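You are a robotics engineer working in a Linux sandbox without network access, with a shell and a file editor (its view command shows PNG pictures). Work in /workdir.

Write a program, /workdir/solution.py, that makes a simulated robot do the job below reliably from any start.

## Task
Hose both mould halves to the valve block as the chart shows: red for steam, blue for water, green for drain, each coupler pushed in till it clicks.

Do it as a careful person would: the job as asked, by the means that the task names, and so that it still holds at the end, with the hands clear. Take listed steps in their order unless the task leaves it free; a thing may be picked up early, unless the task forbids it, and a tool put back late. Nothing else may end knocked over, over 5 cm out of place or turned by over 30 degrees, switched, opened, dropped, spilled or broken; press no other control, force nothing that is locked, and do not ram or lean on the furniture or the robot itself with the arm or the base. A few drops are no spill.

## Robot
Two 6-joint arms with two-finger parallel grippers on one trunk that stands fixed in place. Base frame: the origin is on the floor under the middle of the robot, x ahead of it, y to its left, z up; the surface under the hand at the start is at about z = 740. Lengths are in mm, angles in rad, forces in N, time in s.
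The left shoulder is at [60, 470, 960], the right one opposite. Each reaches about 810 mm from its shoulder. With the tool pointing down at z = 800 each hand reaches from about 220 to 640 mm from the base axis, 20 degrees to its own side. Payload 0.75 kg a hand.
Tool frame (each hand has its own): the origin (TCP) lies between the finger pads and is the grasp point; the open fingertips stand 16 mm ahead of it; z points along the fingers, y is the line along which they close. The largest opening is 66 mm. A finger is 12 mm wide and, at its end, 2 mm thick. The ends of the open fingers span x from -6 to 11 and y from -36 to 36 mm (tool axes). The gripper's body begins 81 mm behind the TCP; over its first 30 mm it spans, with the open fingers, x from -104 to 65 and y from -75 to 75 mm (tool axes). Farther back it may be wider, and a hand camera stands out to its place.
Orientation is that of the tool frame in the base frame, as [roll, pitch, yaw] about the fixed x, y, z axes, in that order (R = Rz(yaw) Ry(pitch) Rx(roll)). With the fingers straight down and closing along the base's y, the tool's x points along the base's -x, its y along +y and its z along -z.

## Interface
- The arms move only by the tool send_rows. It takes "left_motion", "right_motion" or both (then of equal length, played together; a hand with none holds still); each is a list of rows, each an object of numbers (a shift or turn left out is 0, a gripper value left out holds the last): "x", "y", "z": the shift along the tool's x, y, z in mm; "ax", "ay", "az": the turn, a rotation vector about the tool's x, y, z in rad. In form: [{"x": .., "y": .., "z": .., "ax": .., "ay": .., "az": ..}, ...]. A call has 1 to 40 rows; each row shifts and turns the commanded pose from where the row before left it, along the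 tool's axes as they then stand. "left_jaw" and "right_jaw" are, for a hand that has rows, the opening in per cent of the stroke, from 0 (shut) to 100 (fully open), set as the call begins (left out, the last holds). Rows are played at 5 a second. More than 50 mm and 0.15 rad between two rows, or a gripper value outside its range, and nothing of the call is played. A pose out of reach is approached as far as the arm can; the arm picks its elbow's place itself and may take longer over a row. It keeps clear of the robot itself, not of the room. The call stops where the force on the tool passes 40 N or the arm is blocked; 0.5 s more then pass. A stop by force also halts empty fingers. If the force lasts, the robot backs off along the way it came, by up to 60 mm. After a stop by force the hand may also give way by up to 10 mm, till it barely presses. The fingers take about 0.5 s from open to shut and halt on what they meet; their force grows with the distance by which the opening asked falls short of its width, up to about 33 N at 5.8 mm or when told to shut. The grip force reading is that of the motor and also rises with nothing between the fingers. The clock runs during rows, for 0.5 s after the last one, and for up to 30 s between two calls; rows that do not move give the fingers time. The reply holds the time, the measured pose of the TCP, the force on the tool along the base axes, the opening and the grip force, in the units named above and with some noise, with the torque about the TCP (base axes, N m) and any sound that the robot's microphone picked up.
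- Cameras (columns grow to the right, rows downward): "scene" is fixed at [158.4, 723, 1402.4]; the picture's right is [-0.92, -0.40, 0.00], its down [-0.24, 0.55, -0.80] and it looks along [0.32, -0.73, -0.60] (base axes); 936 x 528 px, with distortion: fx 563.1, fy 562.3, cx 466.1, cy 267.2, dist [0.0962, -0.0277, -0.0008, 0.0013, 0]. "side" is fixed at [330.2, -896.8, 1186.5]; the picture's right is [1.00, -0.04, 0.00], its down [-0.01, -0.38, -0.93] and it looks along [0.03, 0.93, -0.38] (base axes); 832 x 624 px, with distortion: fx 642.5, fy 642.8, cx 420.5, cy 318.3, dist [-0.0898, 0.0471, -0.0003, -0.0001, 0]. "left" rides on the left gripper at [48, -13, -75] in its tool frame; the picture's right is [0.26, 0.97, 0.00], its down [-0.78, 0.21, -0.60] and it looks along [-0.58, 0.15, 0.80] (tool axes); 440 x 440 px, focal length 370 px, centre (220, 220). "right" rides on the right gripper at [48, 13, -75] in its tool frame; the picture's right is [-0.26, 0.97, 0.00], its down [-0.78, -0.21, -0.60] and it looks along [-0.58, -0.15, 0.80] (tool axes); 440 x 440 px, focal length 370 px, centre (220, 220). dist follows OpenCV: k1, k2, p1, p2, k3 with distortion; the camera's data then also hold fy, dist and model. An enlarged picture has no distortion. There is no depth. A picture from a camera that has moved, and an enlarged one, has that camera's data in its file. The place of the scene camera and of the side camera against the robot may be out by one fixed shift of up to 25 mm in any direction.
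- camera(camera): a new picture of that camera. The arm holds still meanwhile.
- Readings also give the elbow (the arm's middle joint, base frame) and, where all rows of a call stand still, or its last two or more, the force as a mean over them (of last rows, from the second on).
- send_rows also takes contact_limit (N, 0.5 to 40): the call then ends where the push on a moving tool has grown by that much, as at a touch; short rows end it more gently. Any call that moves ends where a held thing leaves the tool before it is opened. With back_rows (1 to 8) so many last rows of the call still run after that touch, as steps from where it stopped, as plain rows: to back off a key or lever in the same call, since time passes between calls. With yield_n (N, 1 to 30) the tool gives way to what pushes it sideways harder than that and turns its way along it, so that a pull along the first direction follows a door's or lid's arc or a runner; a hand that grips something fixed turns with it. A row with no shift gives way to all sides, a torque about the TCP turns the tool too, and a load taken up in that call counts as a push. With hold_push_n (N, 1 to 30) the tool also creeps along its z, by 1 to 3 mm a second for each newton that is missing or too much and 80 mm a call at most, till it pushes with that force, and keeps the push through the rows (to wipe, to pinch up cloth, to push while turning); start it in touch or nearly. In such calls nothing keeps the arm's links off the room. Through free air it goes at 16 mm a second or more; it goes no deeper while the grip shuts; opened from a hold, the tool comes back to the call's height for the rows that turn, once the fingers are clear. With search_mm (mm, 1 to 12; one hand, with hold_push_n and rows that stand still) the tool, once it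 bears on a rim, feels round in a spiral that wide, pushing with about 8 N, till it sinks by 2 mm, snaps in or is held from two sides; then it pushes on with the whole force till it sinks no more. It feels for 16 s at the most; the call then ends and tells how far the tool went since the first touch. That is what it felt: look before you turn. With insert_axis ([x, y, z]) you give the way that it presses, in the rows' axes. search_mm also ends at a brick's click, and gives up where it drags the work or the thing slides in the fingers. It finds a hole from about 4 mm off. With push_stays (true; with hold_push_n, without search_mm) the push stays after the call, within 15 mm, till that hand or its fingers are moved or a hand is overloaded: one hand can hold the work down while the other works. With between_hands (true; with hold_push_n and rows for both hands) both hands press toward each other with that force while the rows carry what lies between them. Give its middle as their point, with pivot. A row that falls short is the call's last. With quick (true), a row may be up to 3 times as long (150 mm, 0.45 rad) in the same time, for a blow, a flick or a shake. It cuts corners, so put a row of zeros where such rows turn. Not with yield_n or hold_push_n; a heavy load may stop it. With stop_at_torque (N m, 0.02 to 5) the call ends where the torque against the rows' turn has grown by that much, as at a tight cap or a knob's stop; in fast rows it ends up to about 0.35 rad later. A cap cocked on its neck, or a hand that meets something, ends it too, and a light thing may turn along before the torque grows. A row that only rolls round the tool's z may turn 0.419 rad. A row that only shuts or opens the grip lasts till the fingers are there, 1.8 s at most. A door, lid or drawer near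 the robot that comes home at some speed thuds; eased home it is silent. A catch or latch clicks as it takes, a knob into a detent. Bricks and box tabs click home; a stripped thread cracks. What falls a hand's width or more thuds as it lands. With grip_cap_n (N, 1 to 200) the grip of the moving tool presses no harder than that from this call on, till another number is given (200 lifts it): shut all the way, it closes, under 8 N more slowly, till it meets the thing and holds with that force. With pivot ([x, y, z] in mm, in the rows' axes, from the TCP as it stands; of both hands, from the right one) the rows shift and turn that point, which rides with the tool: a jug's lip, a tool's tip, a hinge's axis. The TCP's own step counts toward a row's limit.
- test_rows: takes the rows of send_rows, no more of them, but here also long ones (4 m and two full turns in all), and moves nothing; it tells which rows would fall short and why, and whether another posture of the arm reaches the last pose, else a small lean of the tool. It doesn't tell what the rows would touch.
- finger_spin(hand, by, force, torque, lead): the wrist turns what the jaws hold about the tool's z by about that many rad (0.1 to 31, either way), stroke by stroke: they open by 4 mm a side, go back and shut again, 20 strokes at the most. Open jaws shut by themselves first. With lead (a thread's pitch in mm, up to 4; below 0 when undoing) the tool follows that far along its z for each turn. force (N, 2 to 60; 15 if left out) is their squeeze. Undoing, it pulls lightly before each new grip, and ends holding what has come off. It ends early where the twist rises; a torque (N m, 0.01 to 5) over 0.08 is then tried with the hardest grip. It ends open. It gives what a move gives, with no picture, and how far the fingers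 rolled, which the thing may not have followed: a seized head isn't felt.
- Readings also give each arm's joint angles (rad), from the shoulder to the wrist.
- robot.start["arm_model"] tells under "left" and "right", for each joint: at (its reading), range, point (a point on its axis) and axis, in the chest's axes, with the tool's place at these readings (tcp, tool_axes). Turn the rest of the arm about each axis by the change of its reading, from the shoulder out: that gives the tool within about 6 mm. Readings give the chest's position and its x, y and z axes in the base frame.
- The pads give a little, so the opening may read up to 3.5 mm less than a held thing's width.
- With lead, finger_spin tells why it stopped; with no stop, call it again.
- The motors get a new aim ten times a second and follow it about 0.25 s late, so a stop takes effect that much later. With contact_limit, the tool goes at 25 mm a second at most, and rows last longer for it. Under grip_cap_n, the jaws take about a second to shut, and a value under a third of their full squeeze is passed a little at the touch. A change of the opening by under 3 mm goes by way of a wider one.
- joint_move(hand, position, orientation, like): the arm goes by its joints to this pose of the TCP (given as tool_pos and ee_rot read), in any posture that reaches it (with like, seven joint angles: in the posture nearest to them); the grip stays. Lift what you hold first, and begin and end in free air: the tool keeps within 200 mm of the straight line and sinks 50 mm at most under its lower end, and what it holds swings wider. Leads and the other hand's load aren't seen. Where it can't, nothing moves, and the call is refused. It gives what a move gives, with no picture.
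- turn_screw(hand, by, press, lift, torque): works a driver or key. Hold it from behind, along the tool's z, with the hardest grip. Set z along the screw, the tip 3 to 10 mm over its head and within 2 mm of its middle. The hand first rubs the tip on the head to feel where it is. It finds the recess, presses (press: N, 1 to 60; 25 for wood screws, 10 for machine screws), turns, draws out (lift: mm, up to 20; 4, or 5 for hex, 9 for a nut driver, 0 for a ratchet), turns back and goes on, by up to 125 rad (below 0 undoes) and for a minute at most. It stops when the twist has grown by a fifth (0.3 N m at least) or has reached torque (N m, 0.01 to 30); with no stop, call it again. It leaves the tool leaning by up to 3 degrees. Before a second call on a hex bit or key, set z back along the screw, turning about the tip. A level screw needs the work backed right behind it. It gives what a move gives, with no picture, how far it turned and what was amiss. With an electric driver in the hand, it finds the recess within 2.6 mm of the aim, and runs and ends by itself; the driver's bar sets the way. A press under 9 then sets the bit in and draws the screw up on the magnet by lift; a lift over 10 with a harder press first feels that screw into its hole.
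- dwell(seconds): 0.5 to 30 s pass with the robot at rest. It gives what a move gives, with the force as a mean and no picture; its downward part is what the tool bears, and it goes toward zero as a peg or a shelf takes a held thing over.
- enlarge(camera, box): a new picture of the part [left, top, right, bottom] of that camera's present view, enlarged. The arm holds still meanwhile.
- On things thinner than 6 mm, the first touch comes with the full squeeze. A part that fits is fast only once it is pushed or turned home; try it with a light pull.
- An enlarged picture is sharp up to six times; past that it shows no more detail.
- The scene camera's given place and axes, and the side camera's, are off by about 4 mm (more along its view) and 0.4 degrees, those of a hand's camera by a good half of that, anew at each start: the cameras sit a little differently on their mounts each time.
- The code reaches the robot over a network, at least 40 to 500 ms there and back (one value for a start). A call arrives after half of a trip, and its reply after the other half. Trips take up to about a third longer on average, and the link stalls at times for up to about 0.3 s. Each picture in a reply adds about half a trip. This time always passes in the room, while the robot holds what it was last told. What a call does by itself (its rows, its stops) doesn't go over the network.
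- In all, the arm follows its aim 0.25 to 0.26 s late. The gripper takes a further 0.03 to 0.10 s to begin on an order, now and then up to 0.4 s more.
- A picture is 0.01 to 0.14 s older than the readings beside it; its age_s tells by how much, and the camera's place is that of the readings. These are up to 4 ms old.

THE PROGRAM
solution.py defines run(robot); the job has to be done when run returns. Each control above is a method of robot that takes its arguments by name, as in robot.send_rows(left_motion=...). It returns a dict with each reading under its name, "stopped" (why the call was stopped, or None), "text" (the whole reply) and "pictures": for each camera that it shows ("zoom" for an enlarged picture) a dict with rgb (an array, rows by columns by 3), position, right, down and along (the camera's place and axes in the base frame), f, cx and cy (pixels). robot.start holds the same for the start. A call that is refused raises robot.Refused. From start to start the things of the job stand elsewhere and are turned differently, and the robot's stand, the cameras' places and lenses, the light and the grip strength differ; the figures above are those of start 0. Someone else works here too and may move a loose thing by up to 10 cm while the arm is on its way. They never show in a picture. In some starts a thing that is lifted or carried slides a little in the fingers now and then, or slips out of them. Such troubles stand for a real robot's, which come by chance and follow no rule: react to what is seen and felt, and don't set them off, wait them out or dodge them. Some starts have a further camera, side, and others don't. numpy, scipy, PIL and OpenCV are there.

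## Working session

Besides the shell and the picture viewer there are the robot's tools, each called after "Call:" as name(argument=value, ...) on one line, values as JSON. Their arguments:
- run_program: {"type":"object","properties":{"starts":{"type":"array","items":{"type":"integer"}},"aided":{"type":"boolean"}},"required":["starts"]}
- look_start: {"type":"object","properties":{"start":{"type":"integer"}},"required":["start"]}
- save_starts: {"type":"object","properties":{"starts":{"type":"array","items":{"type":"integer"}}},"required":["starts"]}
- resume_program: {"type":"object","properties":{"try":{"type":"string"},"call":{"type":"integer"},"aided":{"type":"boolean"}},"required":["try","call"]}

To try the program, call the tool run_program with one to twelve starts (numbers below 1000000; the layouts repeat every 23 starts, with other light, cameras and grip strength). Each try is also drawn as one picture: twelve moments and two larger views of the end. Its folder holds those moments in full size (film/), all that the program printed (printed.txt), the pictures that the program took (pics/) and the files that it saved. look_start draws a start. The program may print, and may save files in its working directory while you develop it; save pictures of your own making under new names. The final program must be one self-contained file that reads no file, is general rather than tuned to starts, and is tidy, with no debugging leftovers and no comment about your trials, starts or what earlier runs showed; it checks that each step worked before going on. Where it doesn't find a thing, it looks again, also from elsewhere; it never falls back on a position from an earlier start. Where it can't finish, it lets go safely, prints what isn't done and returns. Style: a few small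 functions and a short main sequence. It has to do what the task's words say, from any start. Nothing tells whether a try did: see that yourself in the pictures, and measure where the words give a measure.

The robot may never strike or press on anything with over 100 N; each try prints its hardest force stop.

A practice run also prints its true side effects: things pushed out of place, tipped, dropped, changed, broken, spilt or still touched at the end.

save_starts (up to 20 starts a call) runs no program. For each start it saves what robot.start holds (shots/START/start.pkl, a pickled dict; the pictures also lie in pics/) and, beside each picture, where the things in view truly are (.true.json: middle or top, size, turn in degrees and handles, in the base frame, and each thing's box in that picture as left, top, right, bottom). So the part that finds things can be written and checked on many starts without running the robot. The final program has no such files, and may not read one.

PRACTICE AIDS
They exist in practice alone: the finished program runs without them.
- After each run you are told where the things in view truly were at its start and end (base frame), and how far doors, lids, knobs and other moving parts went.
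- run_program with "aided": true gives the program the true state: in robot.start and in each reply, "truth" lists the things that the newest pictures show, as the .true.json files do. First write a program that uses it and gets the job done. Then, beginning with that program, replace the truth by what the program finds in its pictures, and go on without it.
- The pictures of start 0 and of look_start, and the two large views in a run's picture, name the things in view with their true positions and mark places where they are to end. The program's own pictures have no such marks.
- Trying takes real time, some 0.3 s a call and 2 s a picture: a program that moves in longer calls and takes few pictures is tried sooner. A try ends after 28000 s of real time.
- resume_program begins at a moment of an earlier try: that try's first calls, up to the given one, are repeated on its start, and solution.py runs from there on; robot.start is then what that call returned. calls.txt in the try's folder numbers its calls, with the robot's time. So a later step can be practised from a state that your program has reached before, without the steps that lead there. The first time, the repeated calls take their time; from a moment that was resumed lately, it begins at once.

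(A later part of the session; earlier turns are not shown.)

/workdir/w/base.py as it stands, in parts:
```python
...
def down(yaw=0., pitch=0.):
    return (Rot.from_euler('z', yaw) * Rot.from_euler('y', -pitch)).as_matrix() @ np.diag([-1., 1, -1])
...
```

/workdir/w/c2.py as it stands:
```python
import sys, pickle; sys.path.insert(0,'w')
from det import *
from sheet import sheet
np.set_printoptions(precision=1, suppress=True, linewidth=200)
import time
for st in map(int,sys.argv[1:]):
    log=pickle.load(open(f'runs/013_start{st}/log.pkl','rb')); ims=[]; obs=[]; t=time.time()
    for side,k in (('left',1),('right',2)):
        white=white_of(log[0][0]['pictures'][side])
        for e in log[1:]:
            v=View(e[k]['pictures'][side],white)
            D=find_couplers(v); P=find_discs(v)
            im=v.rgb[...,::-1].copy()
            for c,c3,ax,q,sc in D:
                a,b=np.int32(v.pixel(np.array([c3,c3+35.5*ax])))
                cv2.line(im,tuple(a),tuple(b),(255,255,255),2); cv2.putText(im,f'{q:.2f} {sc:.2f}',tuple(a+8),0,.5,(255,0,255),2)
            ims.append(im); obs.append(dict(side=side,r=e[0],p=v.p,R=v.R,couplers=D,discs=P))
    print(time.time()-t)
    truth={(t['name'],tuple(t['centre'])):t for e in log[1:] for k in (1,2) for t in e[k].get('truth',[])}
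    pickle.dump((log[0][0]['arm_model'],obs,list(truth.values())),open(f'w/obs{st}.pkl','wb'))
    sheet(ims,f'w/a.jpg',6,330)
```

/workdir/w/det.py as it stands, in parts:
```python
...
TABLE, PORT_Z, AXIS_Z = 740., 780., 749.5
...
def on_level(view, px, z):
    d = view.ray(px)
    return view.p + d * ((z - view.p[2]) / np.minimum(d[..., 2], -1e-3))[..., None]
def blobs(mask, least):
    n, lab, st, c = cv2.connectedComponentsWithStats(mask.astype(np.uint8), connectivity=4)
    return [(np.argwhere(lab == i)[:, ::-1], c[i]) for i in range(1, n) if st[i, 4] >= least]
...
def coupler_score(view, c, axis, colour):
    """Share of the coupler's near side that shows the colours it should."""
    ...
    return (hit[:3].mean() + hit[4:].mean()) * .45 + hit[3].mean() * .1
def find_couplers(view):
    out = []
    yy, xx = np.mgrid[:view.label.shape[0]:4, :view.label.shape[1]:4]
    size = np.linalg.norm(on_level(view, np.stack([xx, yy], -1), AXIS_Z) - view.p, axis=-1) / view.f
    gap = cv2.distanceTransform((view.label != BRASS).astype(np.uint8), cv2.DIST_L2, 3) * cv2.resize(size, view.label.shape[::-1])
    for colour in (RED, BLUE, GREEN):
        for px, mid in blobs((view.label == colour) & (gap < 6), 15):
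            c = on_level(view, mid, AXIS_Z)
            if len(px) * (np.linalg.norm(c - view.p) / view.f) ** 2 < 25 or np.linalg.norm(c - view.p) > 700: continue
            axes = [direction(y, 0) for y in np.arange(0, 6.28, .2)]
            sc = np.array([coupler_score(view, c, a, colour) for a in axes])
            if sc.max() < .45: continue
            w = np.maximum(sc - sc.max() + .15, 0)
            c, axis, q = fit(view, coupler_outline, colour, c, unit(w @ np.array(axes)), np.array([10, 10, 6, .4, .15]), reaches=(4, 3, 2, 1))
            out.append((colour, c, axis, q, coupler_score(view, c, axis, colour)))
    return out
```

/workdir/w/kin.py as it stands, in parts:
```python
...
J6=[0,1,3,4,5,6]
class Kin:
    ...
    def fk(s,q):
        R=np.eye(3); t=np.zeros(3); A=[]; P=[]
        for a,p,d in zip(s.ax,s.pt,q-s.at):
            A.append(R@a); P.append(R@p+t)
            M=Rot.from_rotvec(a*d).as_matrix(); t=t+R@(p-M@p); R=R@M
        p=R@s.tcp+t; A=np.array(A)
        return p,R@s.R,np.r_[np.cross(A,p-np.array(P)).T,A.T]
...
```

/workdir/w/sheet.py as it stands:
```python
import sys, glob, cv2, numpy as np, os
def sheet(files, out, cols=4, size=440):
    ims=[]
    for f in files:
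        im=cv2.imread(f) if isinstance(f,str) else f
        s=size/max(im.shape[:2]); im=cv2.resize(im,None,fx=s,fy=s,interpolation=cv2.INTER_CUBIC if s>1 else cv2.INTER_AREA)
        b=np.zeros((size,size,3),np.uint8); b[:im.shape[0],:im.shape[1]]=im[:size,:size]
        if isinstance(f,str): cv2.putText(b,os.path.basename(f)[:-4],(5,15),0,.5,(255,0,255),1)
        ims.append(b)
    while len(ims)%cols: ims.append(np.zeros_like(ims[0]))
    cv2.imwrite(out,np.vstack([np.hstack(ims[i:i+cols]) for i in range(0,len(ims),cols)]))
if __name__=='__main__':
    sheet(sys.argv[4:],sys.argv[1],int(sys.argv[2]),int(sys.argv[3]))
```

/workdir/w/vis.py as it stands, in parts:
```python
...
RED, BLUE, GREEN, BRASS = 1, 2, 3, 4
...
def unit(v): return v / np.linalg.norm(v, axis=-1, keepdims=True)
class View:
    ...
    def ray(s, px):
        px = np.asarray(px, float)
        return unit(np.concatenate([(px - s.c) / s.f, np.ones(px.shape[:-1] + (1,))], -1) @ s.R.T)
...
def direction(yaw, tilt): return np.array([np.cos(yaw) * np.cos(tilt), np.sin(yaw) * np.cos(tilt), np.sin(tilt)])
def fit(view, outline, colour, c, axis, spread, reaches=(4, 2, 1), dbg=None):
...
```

View /workdir/w/a.jpg

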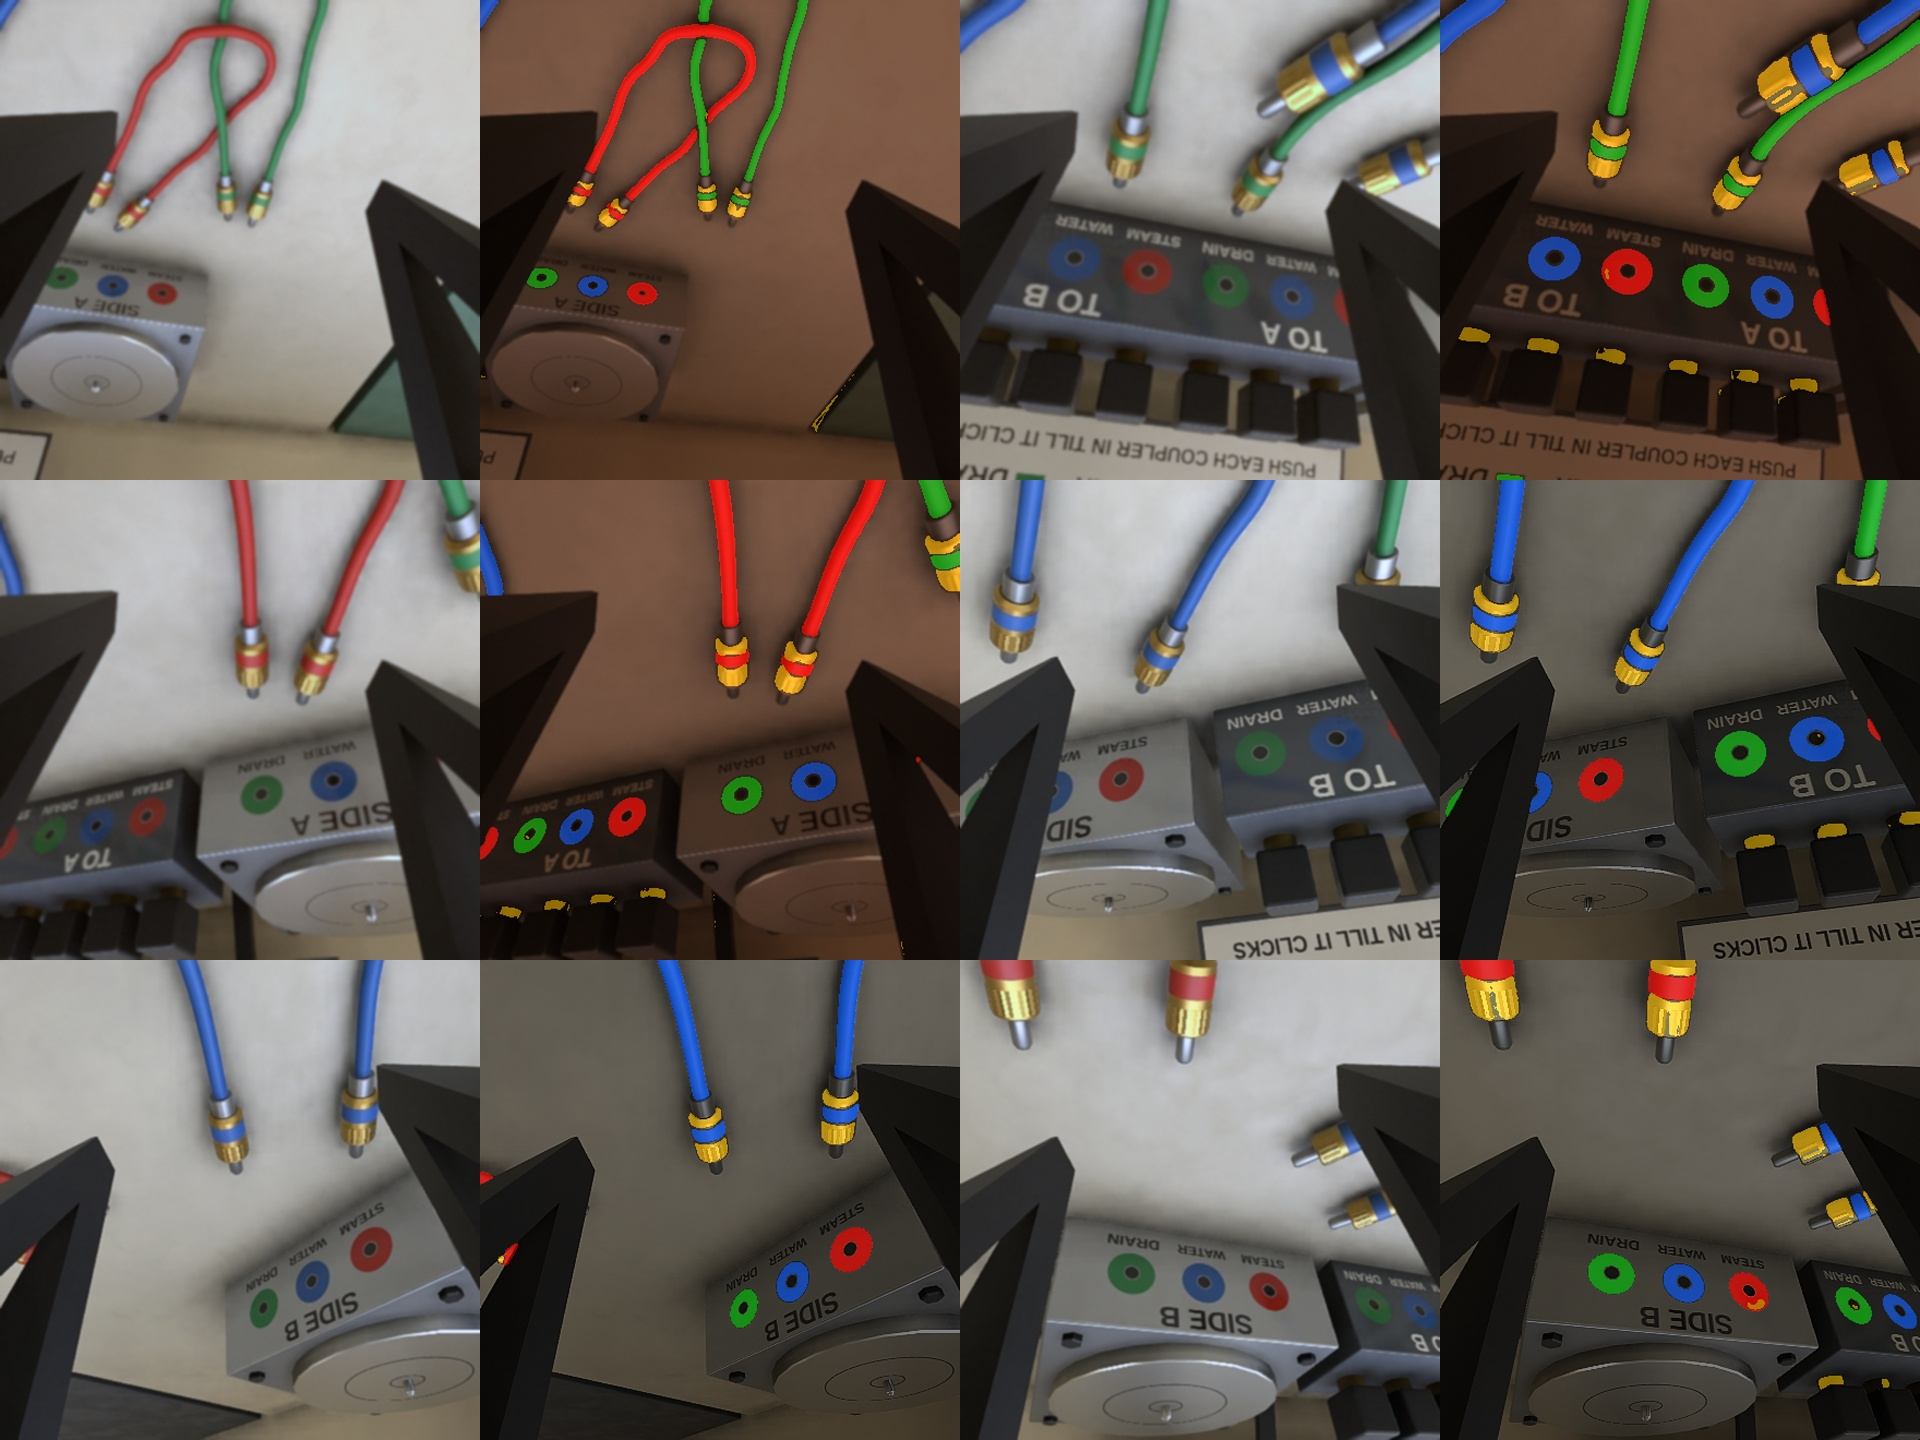

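```bash
cd /workdir && python3 - <<'E'
s=open('w/det.py').read()
i=s.index('def find_couplers')
s=s[:i]+'''def find_couplers(view):
    out = []
    yy, xx = np.mgrid[:view.label.shape[0]:4, :view.label.shape[1]:4]
    size = np.linalg.norm(on_level(view, np.stack([xx, yy], -1), AXIS_Z) - view.p, axis=-1) / view.f
    gap = cv2.distanceTransform((view.label != BRASS).astype(np.uint8), cv2.DIST_L2, 3) * cv2.resize(size, view.label.shape[::-1])
    for colour in (RED, BLUE, GREEN):
        for px, mid in blobs((view.label == colour) & (gap < 6), 15):
            far = np.linalg.norm(on_level(view, mid, AXIS_Z) - view.p)
            if len(px) * (far / view.f) ** 2 < 25 or far > 700: continue
            back = -view.ray(mid)
            def place(axis):
                n = 7.4 * unit(back - (back @ axis) * axis)
                return on_level(view, mid, AXIS_Z + n[2]) - n
            axes = [direction(y, 0) for y in np.arange(0, 6.28, .2)]
            sc = np.array([coupler_score(view, place(a), a, colour) for a in axes])
            if sc.max() < .45: continue
            axis = unit(np.maximum(sc - sc.max() + .15, 0) @ np.array(axes))
            c, axis, q = fit(view, coupler_outline, colour, place(axis), axis, np.array([10, 10, 6, .4, .15]), reaches=(4, 2.5, 1))
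            if q > .15: out.append((colour, c, axis, q, coupler_score(view, c, axis, colour)))
    return out
'''
open('w/det.py','w').write(s)
E
python3 w/c2.py 0 1 23 7 18
```

```text
8.97288990020752
9.180042266845703
9.163462400436401
9.435575008392334
10.409832954406738
```

View /workdir/w/a.jpg

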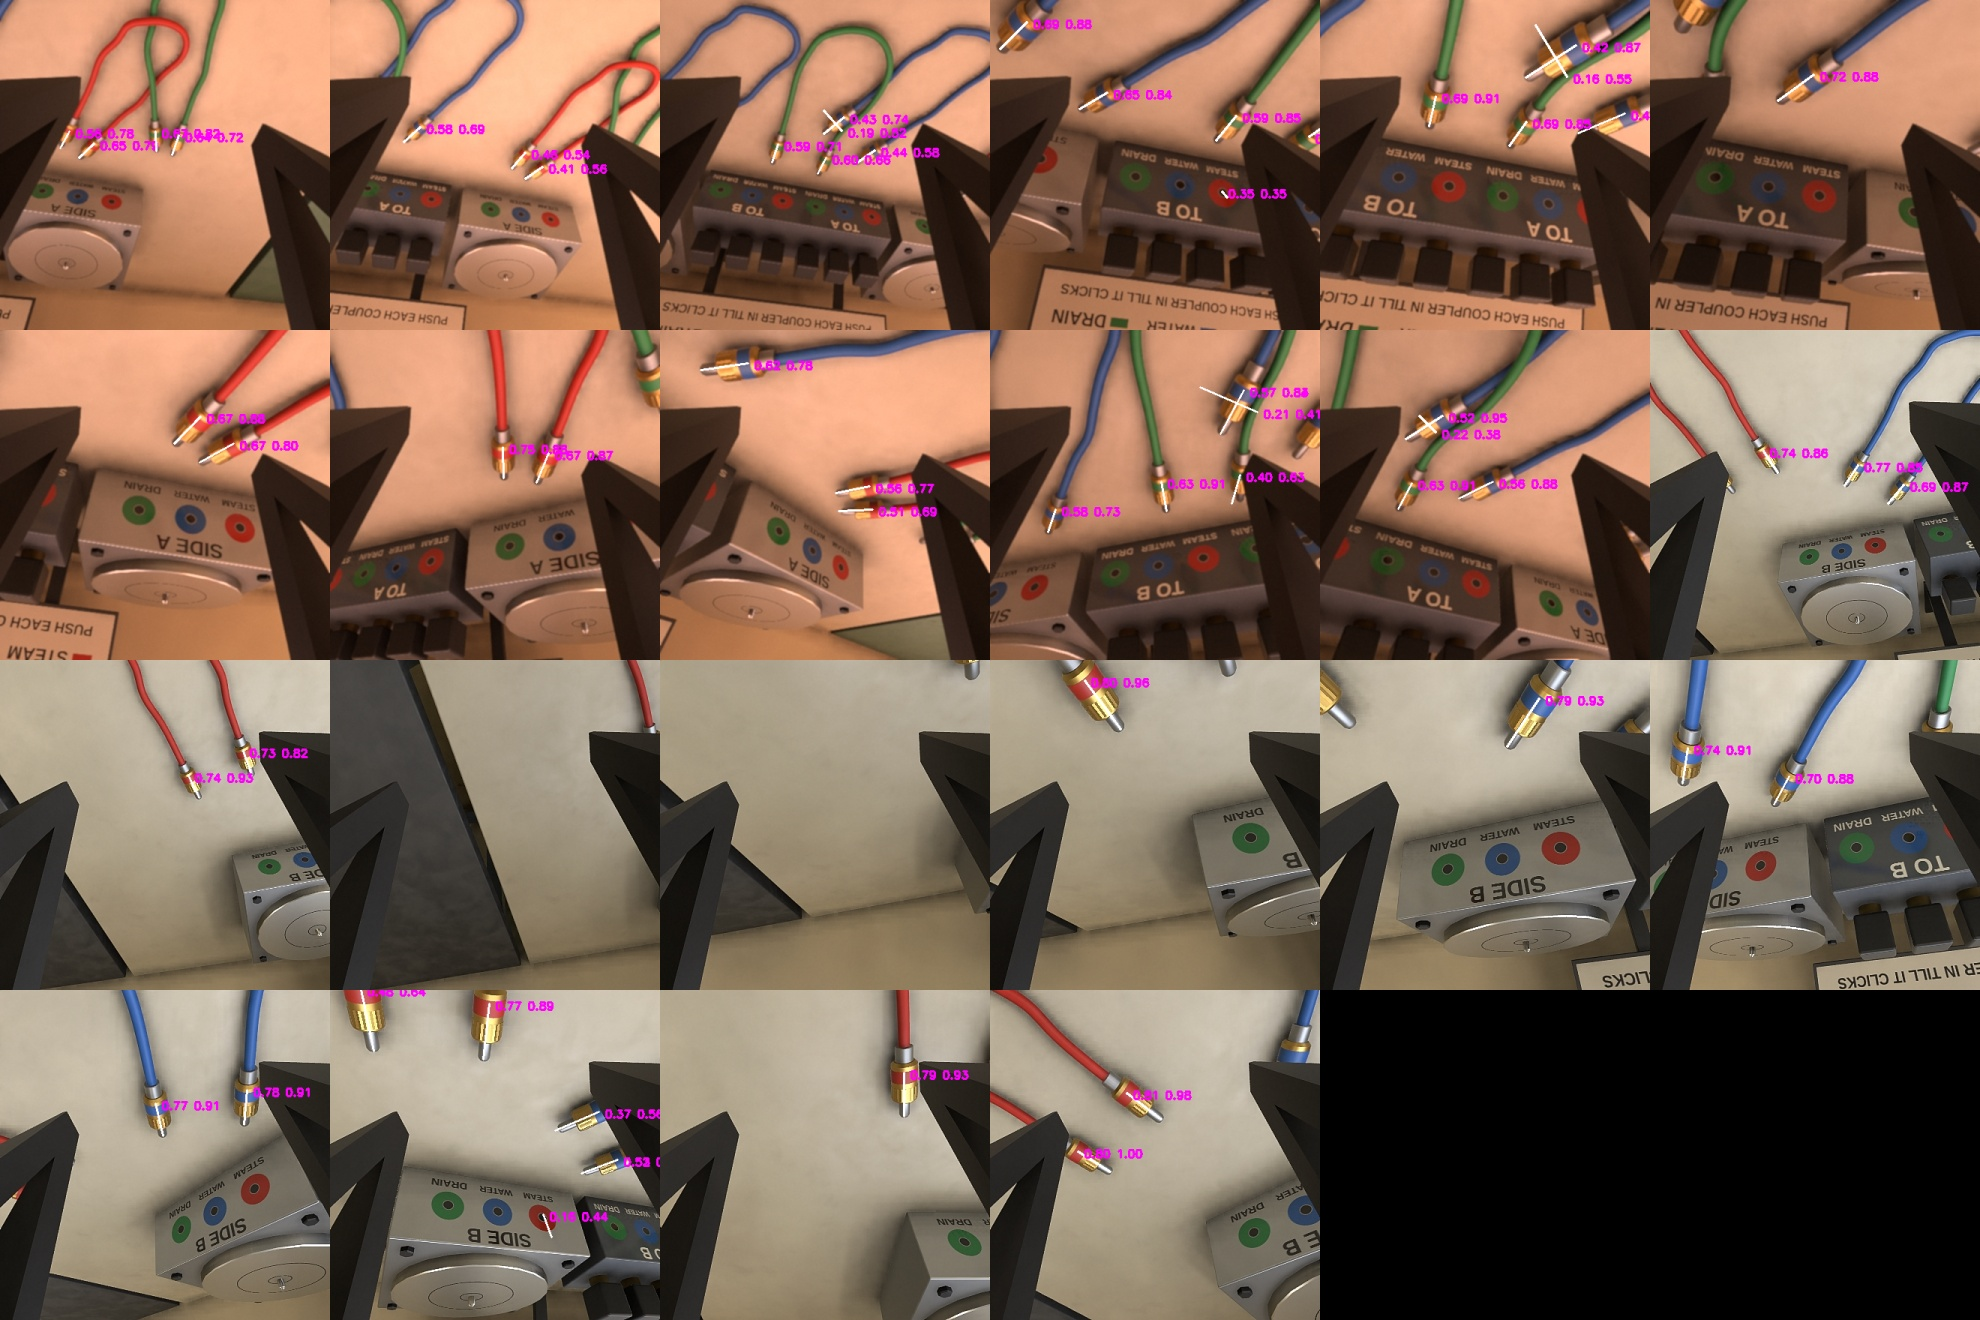

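```bash
cd /workdir && cat > w/c4.py <<'E'
import sys, pickle; sys.path.insert(0,'w')
from det import *
from kin import Kin, J6
np.set_printoptions(precision=1, suppress=True, linewidth=220)
COL={'red':1,'blu':2,'gre':3}
def load(st):
    model,obs,truth=pickle.load(open(f'w/obs{st}.pkl','rb'))
    K={s:Kin(model[s]) for s in ('left','right')}
    marks=[]; O=[]
    for t in truth:
        if 'coupler' in t['name']:
            a=np.radians(t['yaw']+90); marks.append([COL[t['name'][:3]],'true',np.array(t['centre'])+[0,0,.5]-8*np.array([np.cos(a),np.sin(a),0])])
    for i,o in enumerate(obs):
        r=o['r']; s=o['side']; o['q']=np.array(r[s+'_joint angles'])[J6]
        o['tp']=np.array(r[s+'_tool_pos']); o['tR']=Rot.from_euler('xyz',r[s+'_ee_rot']).as_matrix(); o['J']=K[s].fk(o['q'])[2]
        for kind,L in (('c',[(c,p) for c,p,a,q,sc in o['couplers'] if q>.5 and sc>.7]),('d',[(c,p) for c,px,p,a,q in o['discs'] if q>.8])):
            for c,p in L:
                cand=[(np.linalg.norm((m[2]-p)[:2]),j) for j,m in enumerate(marks) if m[0]==c and (m[1]=='d')==(kind=='d')]
                d,j=min(cand) if cand else (1e9,0)
                if d>(60 if kind=='d' else 35): marks.append([c,kind,p]); j=len(marks)-1
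                O.append((i,j,(p-o['p'])@o['R']))
    return K,obs,marks,O
def solve(st,mode,verbose=True):
    K,obs,marks,O=load(st)
    ii=np.array([o[0] for o in O]); jj=np.array([o[1] for o in O]); Q=np.array([o[2] for o in O]); M0=np.array([m[2] for m in marks])
    sm=np.array([.4 if m[1]=='true' else 100 for m in marks])[:,None]
    isd=np.array([marks[j][1]=='d' for j in jj])
    NP=18
    sp=np.tile(np.r_[[.05 if 'j' in mode else 1e-6]*6,[2 if 'c' in mode else 1e-6]*3,[.005 if 'c' in mode else 1e-6]*3,[10 if 't' in mode else 1e-6]*3,[.06 if 't' in mode else 1e-6]*3],2)
    def cams(x):
        P=[];R=[]
        for o in obs:
            a=x[:NP] if o['side']=='left' else x[NP:2*NP]
            p0,R0,_=K[o['side']].fk(o['q']); p1,R1,_=K[o['side']].fk(o['q']+a[:6])
            tp=o['tp']+p1-p0; tR=R1@R0.T@o['tR']; tp=tp+tR@a[12:15]; tR=tR@Rot.from_rotvec(a[15:18]).as_matrix()
            P.append(tp+tR@(o['tR'].T@(o['p']-o['tp'])+a[6:9])); R.append(tR@o['tR'].T@o['R']@Rot.from_rotvec(a[9:12]).as_matrix())
        return np.array(P),np.array(R)
    def res(x,full=False):
        P,R=cams(x); M=M0+x[2*NP:].reshape(-1,3)
        q=np.einsum('nk,nkj->nj',M[jj]-P[ii],R[ii]); e=(q[:,:2]/q[:,2:]-Q[:,:2]/Q[:,2:])*q[:,2:]
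        if full: return e,Q[:,2]/q[:,2],M
        return np.r_[e.ravel()/.5,x[:2*NP]/sp,(x[2*NP:].reshape(-1,3)/sm).ravel()]
    x=least_squares(res,np.zeros(2*NP+M0.size),loss='soft_l1',x_scale=np.r_[sp,np.ones(M0.size)],max_nfev=25).x
    e,ratio,M=res(x,True)
    print(st,mode,'n',len(e),'median',np.median(np.linalg.norm(e,axis=1)).round(2),'90%',np.percentile(np.linalg.norm(e,axis=1),90).round(2),'range ratio disc',np.median(ratio[isd]).round(3),ratio[isd].std().round(3),'coupler',np.median(ratio[~isd]).round(3),ratio[~isd].std().round(3))
    if verbose:
        for a in (x[:NP],x[NP:2*NP]): print('   joints',np.degrees(a[:6]),'cam',a[6:9],np.degrees(a[9:12]),'tool',a[12:15],np.degrees(a[15:18]))
        D=sorted([(m[0],M[j]) for j,m in enumerate(marks) if m[1]=='d'],key=lambda t:-t[1][1])
        print('   ',' '.join('RBG'[c-1]+str(p) for c,p in D)); print('    gaps',np.linalg.norm(np.diff([p for c,p in D],axis=0),axis=1))
    return x
if __name__=='__main__':
  for st in (0,23,1,7,18):
    for mode in ('j','t','jc'): solve(st,mode,mode=='jc' or mode=='t')
E
time python3 w/c4.py
```

```text
0 j n 111 median 0.47 90% 1.07 range ratio disc 1.005 0.011 coupler 1.011 0.028
0 t n 111 median 1.19 90% 3.42 range ratio disc 1.017 0.017 coupler 1.024 0.035
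   joints [-0.  0.  0. -0.  0.  0.] cam [-0. -0.  0.] [ 0.  0. -0.] tool [-1.9 -4.4  3.6] [-1.9 -1.7 -1.5]
   joints [-0.  0.  0. -0.  0.  0.] cam [-0. -0.  0.] [-0.  0.  0.] tool [-4.  -1.   0.1] [ 2.4  0.4 -1.6]
    R[519.4 289.1 779.3] B[519.3 239.9 778.8] G[519.1 190.5 778.3] R[515.8  98.2 780.4] B[511.   52.3 784.8] G[510.1   8.2 786.4] R[515.5 -41.1 782.5] B[517.9 -86.5 780.6] G[ 518.6 -132.7  781.2] R[ 520.9 -225.3  779.1] B[ 521.8 -275.9  779.9] G[ 523.1 -326.8  779.3]
    gaps [49.2 49.5 92.3 46.4 44.2 49.7 45.6 46.2 92.7 50.5 51. ]
0 jc n 111 median 0.2 90% 0.51 range ratio disc 1.011 0.009 coupler 1.016 0.028
   joints [ 0.6 -0.1  0.2 -1.5 -0.3  2.2] cam [-1.9 -0.7 -0.7] [0. 0. 0.] tool [-0. -0. -0.] [-0.  0. -0.]
   joints [-0.4  0.3 -0.2 -0.2  1.  -0.9] cam [-2.8 -0.1  0. ] [-0.2 -0.5 -0.3] tool [-0. -0.  0.] [ 0. -0. -0.]
    R[519.4 289.8 779.5] B[519.3 239.6 779.6] G[519.1 189.5 779.7] R[518.2  97.5 780.4] B[518.   51.4 780.6] G[517.7   5.5 780.8] R[518.1 -46.7 780.2] B[518.2 -92.4 779.8] G[ 518.1 -138.4  779.7] R[ 518.3 -230.6  778.8] B[ 518.2 -280.9  778.8] G[ 518.4 -331.4  778.5]
    gaps [50.2 50.1 92.1 46.1 45.8 52.2 45.7 46.  92.2 50.2 50.5]
23 j n 107 median 0.64 90% 1.45 range ratio disc 1.007 0.011 coupler 1.003 0.016
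23 t n 107 median 1.39 90% 3.58 range ratio disc 1.018 0.017 coupler 1.02 0.023
   joints [-0.  0.  0. -0.  0.  0.] cam [-0. -0.  0.] [-0.  0.  0.] tool [-2.7 -0.9  8. ] [-2.3 -1.8 -1.7]
   joints [-0.  0.  0. -0.  0. -0.] cam [-0. -0. -0.] [-0. -0. -0.] tool [-2.  -0.1 -5.8] [ 2.4  0.3 -1.5]
    R[519.7 290.2 780.6] B[520.1 239.7 778.5] G[519.8 190.1 778.1] R[516.2  97.9 780.2] B[512.3  52.1 783.8] G[509.8   8.6 786.4] R[515.7 -41.2 784. ] B[518.2 -86.9 780.8] G[ 518.7 -133.2  781.5] R[ 521.1 -225.8  779.5] B[ 521.9 -276.4  780.4] G[ 523.1 -327.4  779.7]
    gaps [50.5 49.6 92.4 46.1 43.6 50.2 45.9 46.4 92.6 50.6 51.1]
23 jc n 107 median 0.19 90% 0.44 range ratio disc 1.009 0.01 coupler 1.009 0.013
   joints [ 0.6 -0.1  0.2 -1.6 -0.2  2.4] cam [-3.   2.1  4.5] [-0.1  0.2  0.1] tool [-0.  0.  0.] [-0. -0. -0.]
   joints [-0.4  0.3 -0.1 -0.3  0.9 -0.7] cam [-1.1  0.7 -5.1] [-0.2 -0.4 -0.2] tool [-0.  0. -0.] [ 0. -0. -0.]
    R[519.1 289.6 779.8] B[519.  239.7 779.8] G[518.9 189.6 779.9] R[518.5  97.7 780.3] B[518.5  51.7 780.4] G[518.3   5.8 780.5] R[518.9 -46.6 779.8] B[518.9 -92.5 779.5] G[ 518.8 -138.6  779.3] R[ 518.8 -230.8  778.6] B[ 518.6 -281.1  778.6] G[ 518.5 -331.5  778.5]
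    gaps [50.  50.1 91.8 46.1 45.9 52.4 45.9 46.1 92.3 50.3 50.4]
1 j n 130 median 0.46 90% 1.5 range ratio disc 1.007 0.01 coupler 1.01 0.023
1 t n 130 median 2.34 90% 10.6 range ratio disc 1.008 0.02 coupler 1.012 0.03
   joints [ 0. -0. -0.  0. -0.  0.] cam [ 0.  0. -0.] [-0. -0. -0.] tool [ 0.7 19.7 -3.3] [ 5.7  2.8 -2.1]
   joints [-0.  0.  0. -0.  0.  0.] cam [-0.  0.  0.] [-0. -0.  0.] tool [-1.2  2.7  2.4] [ 2.3 -0.5  1.4]
    R[572.3 341.1 775.3] B[573.3 288.5 776.9] G[571.5 237.5 779.7] R[578.1 147.5 777.8] B[575.6 100.4 780.3] G[575.   57.  780.9] R[571.1   6.5 782.6] B[565.4 -37.9 780.8] G[569.3 -84.5 778.2] R[ 569.4 -176.7  779.2] B[ 570.4 -226.5  778.9] G[ 572.  -277.8  778.5]
    gaps [52.6 51.2 90.2 47.3 43.4 50.7 44.8 46.9 92.2 49.7 51.3]
1 jc n 130 median 0.65 90% 2.13 range ratio disc 1.01 0.013 coupler 1.021 0.025
   joints [-1.3  0.1 -0.4  3.8  0.2  2.1] cam [-0.7  1.8  2.7] [-0.4 -0.1 -0. ] tool [-0.  0.  0.] [-0. -0. -0.]
   joints [-0.   0.1 -0.3 -1.1  0.3  1.6] cam [-0.   0.2  5.4] [-0.1 -0.4 -0.3] tool [-0.  0.  0.] [0. 0. 0.]
    R[570.5 339.6 780.6] B[573.6 290.4 778.3] G[571.3 239.5 779.8] R[574.6 148.2 777.4] B[575.2 101.7 777. ] G[570.9  55.6 779.7] R[568.6   4.  780.8] B[565.1 -41.1 782.9] G[572.  -86.7 777.1] R[ 574.5 -178.9  775. ] B[ 575.7 -229.4  773.8] G[ 575.8 -279.8  774. ]
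    gaps [49.3 50.9 91.3 46.5 46.3 51.7 45.3 46.4 92.3 50.5 50.5]
7 j n 94 median 0.94 90% 2.6 range ratio disc 1.004 0.014 coupler 1.008 0.025
7 t n 94 median 2.14 90% 7.61 range ratio disc 1.036 0.03 coupler 1.043 0.029
   joints [-0. -0.  0. -0.  0.  0.] cam [-0. -0.  0.] [-0.  0. -0.] tool [ -3.1 -17.5  11. ] [-7.9 -1.4  1.3]
   joints [ 0.  0. -0.  0. -0. -0.] cam [ 0. -0.  0.] [-0.  0.  0.] tool [ 3.2 -5.3  6.8] [-3.3 -1.4 -1.3]
    R[511.8 426.2 787.3] B[512.5 378.8 784.3] G[520.6 331.5 777. ] R[517.6 239.6 775.4] B[514.6 193.9 775. ] G[503.9 143.1 782.3] R[501.7  94.9 781.5] B[503.   44.1 783.6] G[517.7  -0.  773.1] R[518.2 -91.9 773.4] B[ 517.  -141.2  772.7] G[ 514.8 -190.5  774.1]
    gaps [47.5 48.6 92.  45.7 52.4 48.3 50.9 47.6 91.9 49.3 49.4]
7 jc n 94 median 1.83 90% 8.23 range ratio disc 0.989 0.022 coupler 1.004 0.044
   joints [ 2.4  1.7 -2.2 -4.   2.3  0.1] cam [ 1.1  2.6 -2.4] [0.5 0.4 0.2] tool [ 0.  0. -0.] [-0.  0. -0.]
   joints [-0.8 -0.3  2.9  0.8 -3.7 -1.8] cam [ 1.6 -3.1 -7.5] [-0.1  0.5  0.4] tool [ 0. -0. -0.] [-0. -0. -0.]
    R[520.2 428.3 782. ] B[522.1 381.7 778. ] G[521.7 330.3 776.3] R[514.6 236.9 780. ] B[513.1 190.2 779.5] G[511.4 143.6 776.6] R[510.9  92.2 778.5] B[509.1  45.  778.3] G[512.   -1.3 775.2] R[523.6 -97.5 765.4] B[ 523.1 -148.7  764.7] G[ 520.4 -199.1  765.4]
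    gaps [46.8 51.4 93.8 46.7 46.7 51.5 47.2 46.5 97.4 51.1 50.5]
18 j n 102 median 0.6 90% 1.81 range ratio disc 1.005 0.018 coupler 1.005 0.032
18 t n 102 median 1.52 90% 7.7 range ratio disc 1.023 0.034 coupler 1.007 0.034
   joints [ 0. -0. -0. -0. -0.  0.] cam [-0. -0. -0.] [-0.  0. -0.] tool [ -0.6 -17.8  -1.5] [-2.2 -2.2 -1.2]
   joints [ 0. -0. -0.  0. -0. -0.] cam [-0. -0.  0.] [ 0.  0. -0.] tool [-3.8 -4.5  3.1] [-0.9  0.9 -0.4]
    R[557.6 442.6 789. ] B[554.5 387.4 789.3] G[556.7 340.4 788.5] R[557.6 251.  787. ] B[557.7 207.  786.6] G[559.4 162.3 785.8] R[558.8 111.  786.2] B[573.1  66.7 776.5] G[568.6  14.1 779.4] R[567.8 -78.  781.1] B[ 569.7 -129.1  779.1] G[ 570.  -179.5  778.6]
    gaps [55.3 47.1 89.4 43.9 44.7 51.3 47.5 52.9 92.1 51.2 50.4]
18 jc n 102 median 0.25 90% 0.78 range ratio disc 1.008 0.016 coupler 1.014 0.029
   joints [ 1.4 -0.1  0.4 -2.5 -2.   1.1] cam [-1.6 -0.6  0.9] [ 0.4 -0.2 -0.1] tool [-0. -0.  0.] [ 0.  0. -0.]
   joints [-0.5  0.3 -0.2  0.9  0.3 -0.7] cam [-3.5  0.2  5.2] [-0.1 -0.1 -0.1] tool [-0.  0.  0.] [ 0. -0. -0.]
    R[571.  438.7 777.4] B[570.3 389.3 777.7] G[570.4 339.7 777.5] R[569.5 248.4 777.8] B[569.5 202.4 777.7] G[569.1 156.4 777.9] R[571.6 104.6 776.3] B[569.5  58.5 777.2] G[569.2  12.5 777.2] R[568.7 -79.3 777.5] B[ 569.  -129.6  777.5] G[ 568.8 -179.6  777.5]
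    gaps [49.4 49.6 91.3 46.  46.  51.9 46.2 46.  91.8 50.2 50.1]
real	2m35.299s
user	3m7.535s
sys	0m0.114s
```

```bash
cd /workdir && cat > w/c5.py <<'E'
import sys, pickle; sys.path.insert(0,'w')
from base import *
from kin import Kin, J6
import matplotlib; matplotlib.use('Agg')
import matplotlib.pyplot as plt
plan = [((300, 450, 1000, 0, 0), (300, -100, 1000, 0, 0)),
            ((300, 280, 1000, 0, 0), (300, -270, 1000, 0, 0)),
            ((300, 110, 1000, 0, 0), (300, -440, 1000, 0, 0)),
            ((400, 10, 860, 0, .35), (400, -350, 860, 0, .35)),
            ((410, 120, 850, 0, .35), (410, -230, 850, 0, .35)),
            ((420, 230, 840, 0, .35), (420, -110, 840, 0, .35)),
            ((410, 350, 850, 0, .35), (410, 10, 850, 0, .35)),
            ((400, 400, 870, -.6, .2), (400, -20, 870, -.6, .2)),
            ((400, 250, 870, .6, .2), (400, -200, 870, .6, .2)),
            ((390, 100, 880, -.5, 0), (390, -330, 880, .3, 0)),
            ((380, 180, 880, .2, 0), (380, -150, 880, -.4, 0))]
E
python3 -c "import matplotlib" ; sed -i '/matplotlib/d' w/c5.py; cat >> w/c5.py <<'E'
np.set_printoptions(precision=0, suppress=True, linewidth=250)
for k,side in enumerate(('left','right')):
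  E=[];S=[]
  for st in (0,23,1,7,18):
    log=pickle.load(open(f'runs/013_start{st}/log.pkl','rb')); K=Kin(log[0][0]['arm_model'][side]); es=[]; ss=[]
    r0=log[0][0]; pp=np.array(r0[side+'_tool_pos']); pR=Rot.from_euler('xyz',r0[side+'_ee_rot']).as_matrix()
    for t,(r,_,_) in zip(plan,log[1:]):
        cp,cR=np.array(t[k][:3],float),down(*t[k][3:])
        q=np.array(r[side+'_joint angles'])[J6]; p=np.array(r[side+'_tool_pos']); R=Rot.from_euler('xyz',r[side+'_ee_rot']).as_matrix()
        J=K.fk(q)[2]
        es.append(np.linalg.solve(J,np.r_[cp-p,Rot.from_matrix(cR@R.T).as_rotvec()])*1e3)
        ss.append(np.linalg.solve(J,np.r_[cp-pp,Rot.from_matrix(cR@pR.T).as_rotvec()])*1e3); pp,pR=cp,cR
    E.append(es);S.append(ss)
  E=np.array(E);S=np.array(S)
  for j in range(6):
    print(side,'joint',j,'motion',S[0,:,j])
    for s in range(5): print('                    ',' '.join('%5.0f'%v for v in E[s,:,j]))
E
python3 w/c5.py
```

```text
left joint 0 motion [-1522.   443.   219.    40.  -172.  -241.  -347.  -199.   344.   152.  -125.]
                         7    16     2     1     6     3    -3    -5     7     4     2
                         3     7    -3     5    -1     2    -2    -4     3     2    -1
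                         6     9     1     4     1    -5     4    -3     0     6    -3
                        -9    -6     0     9     7    -1   -11    -7     7     3    -1
                         3    -1     0     5    -3    -6    -2    -9     5     3    -2
left joint 1 motion [  22.  335.  484.  600. -202. -133. -171.    8.  369.  439. -181.]
                        -8     5     3     9   -12    -9    -9   -16    12     4   -18
                        -3    13     7     0   -20   -20   -16   -12    13     5   -15
                        -4    14    15     1   -18    -8     6    -8     3     0   -20
                        -6     6    -2    -0   -25   -18   -12   -12     4    -2   -28
                        -5    16     3    -1   -20   -14    -8    -9     9    11   -19
left joint 2 motion [ 196. -349. -701. -547.  399.  268.  203. -120. -572. -803.  297.]
                         9    -6    -9    -8    -1     4    -0    -8   -15    -5    10
                         0   -17    -8     8    18    11    11    -6   -15    -6     7
                        -6   -27   -18     1     7     2     9    -7    -7    -2    12
                        -2   -12    -8    -7     7    12    13    -6    -6    -8    21
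                         1   -23   -13   -11     4     4     7    -9    -8   -22     6
left joint 3 motion [  12.    0.    0. -372.  -31.   10.  189.   92.  -40.  170.    9.]
                       -18   -13    -5    -7   -13   -20   -23   -26   -12    -9    -7
                       -18    -9    -1    -7   -10   -14   -24   -29    -6     4    -5
                        -7    -0     5     4     3     2   -23   -14    -3     7     3
                        -2     5     9     3     1     0    -1    -7    -3    11    10
                        -6     4    10    10    13    13     3    -2     7    15     8
left joint 4 motion [-200.    8.  216. -176. -235. -191.  -95.  354.  483.  505. -120.]
                        -7     2     4   -10    -1    -3     2    -3     8    -1    -4
                         4     6    -1   -16   -11     3    -2    -4     7    -1    -2
                        13    14     2    -9    -1    -0   -13    -5     3    -1    -3
                         9     2     1    -8    -3    -8   -11     1    -1    -2   -11
                         7     7     3    -2    -7    -6    -4     2     0    10    -1
left joint 5 motion [-1525.   443.   220.   220.   -90.  -208.  -492.  -830.  1504.  -997.   570.]
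                        10    19     4     4     9    14    13    12    10     1     8
                         9    11     1    13     4    12    20    20     6    -4     9
                         7    11     4     5    -8   -13    20     5     2    -5     0
                        -5    -6     3    13     4    -1    -7     2    13   -12     6
                         4    -0     4     8   -14   -19    -4    -5     4   -12     8
right joint 0 motion [ 111. -414. -703.  233.  231.  148.  126.  -68. -466. -317.  300.]
                         9   -12    -2     7     4     7     5    -4     5     5     8
                        -0    -1     5     6     8     8     3    -4    -2     0    -0
                        -7    -3    -4     4    -4     0     8    -4    -2    -8     2
                        -2     2     5     4    -0     3     0    -3    -2    -5    10
                         4    -1     7     6     1    -1     2    -5    -3     1     3
right joint 1 motion [ 221. -356.  -74.  602.  240.  300.  421.  -10. -313.  -73.  357.]
                         6    -2     6     5     5     1    18    -9   -12   -14    11
                       -12   -13   -12    11     6    -0     1    -6   -17   -10    10
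                       -18    -8    -4     1    15     7     0    -1    -8     0     1
                       -17    -5    -8     4     9     9     4    -2   -13   -15    13
                       -12     3     3    13    10     3    -3     3   -11   -13     2
right joint 2 motion [ -95.  381.   61.  -68. -342. -503. -836.  -67.  498.   67. -591.]
                        -6   -10   -12    -1    -9     6   -31     7     3     4   -14
                        16    10     4     3    -4    10     1     9    14     4   -15
                        21     8    -8    -3   -11   -13     1    -1     3    -5     4
                         5     6     0     1    -2    -2   -11    -7     8    12   -18
                         2    -6    -7    -3    -7    -5     9    -4     5     6    -4
right joint 3 motion [  -4.   -0.    3. -811.  -23.   36.   42.  163.  424.  -14.    6.]
                         2    -0   -12   -22    -3     1     8     6    -7    -8    -2
                         1    -5   -16   -28   -14    -7     2     3    -3   -13    -7
                         0    -3   -14   -35   -17    -3    -2     1   -11   -17    -7
                        -1    -9   -18   -39   -25   -12    -4    -3   -12   -16   -14
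                         1    -7   -19   -29   -17    -3    -2     4   -10   -18   -11
right joint 4 motion [-145.  -24.   22. -754.  161.  235.  433.  220. -204.  206.  232.]
                        -3    12    10    -2     6    -8     8    -7    -4     1    -2
                       -10     2    10     0     4    -6    -2    -7   -10     3     6
                       -11     2    14     7    -5     5    -2    -1    -4    -4    -4
                         1    -2     5     4    -3    -4     6     2    -5    -1     7
                         6     9     7    -6    -3     0   -10     0    -1     3     2
right joint 5 motion [  115.  -414.  -704.   995.   214.    60.   -22.   471. -1932.    -9.   998.]
                        11   -14     0    20     6    13     5    10     8    13    14
                        10     2     9    28    21    22    10    13    -1    13     3
                       -14    -7    -4    26     7     4    10     4     4     7     8
                        -2     6    13    34    23    19    10     6     3    10    21
                         3    -0    10    22    12     4     8     3    -2    13    10Traceback (most recent call last):
  File "<string>", line 1, in <module>
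    import matplotlib
ModuleNotFoundError: No module named 'matplotlib'
```

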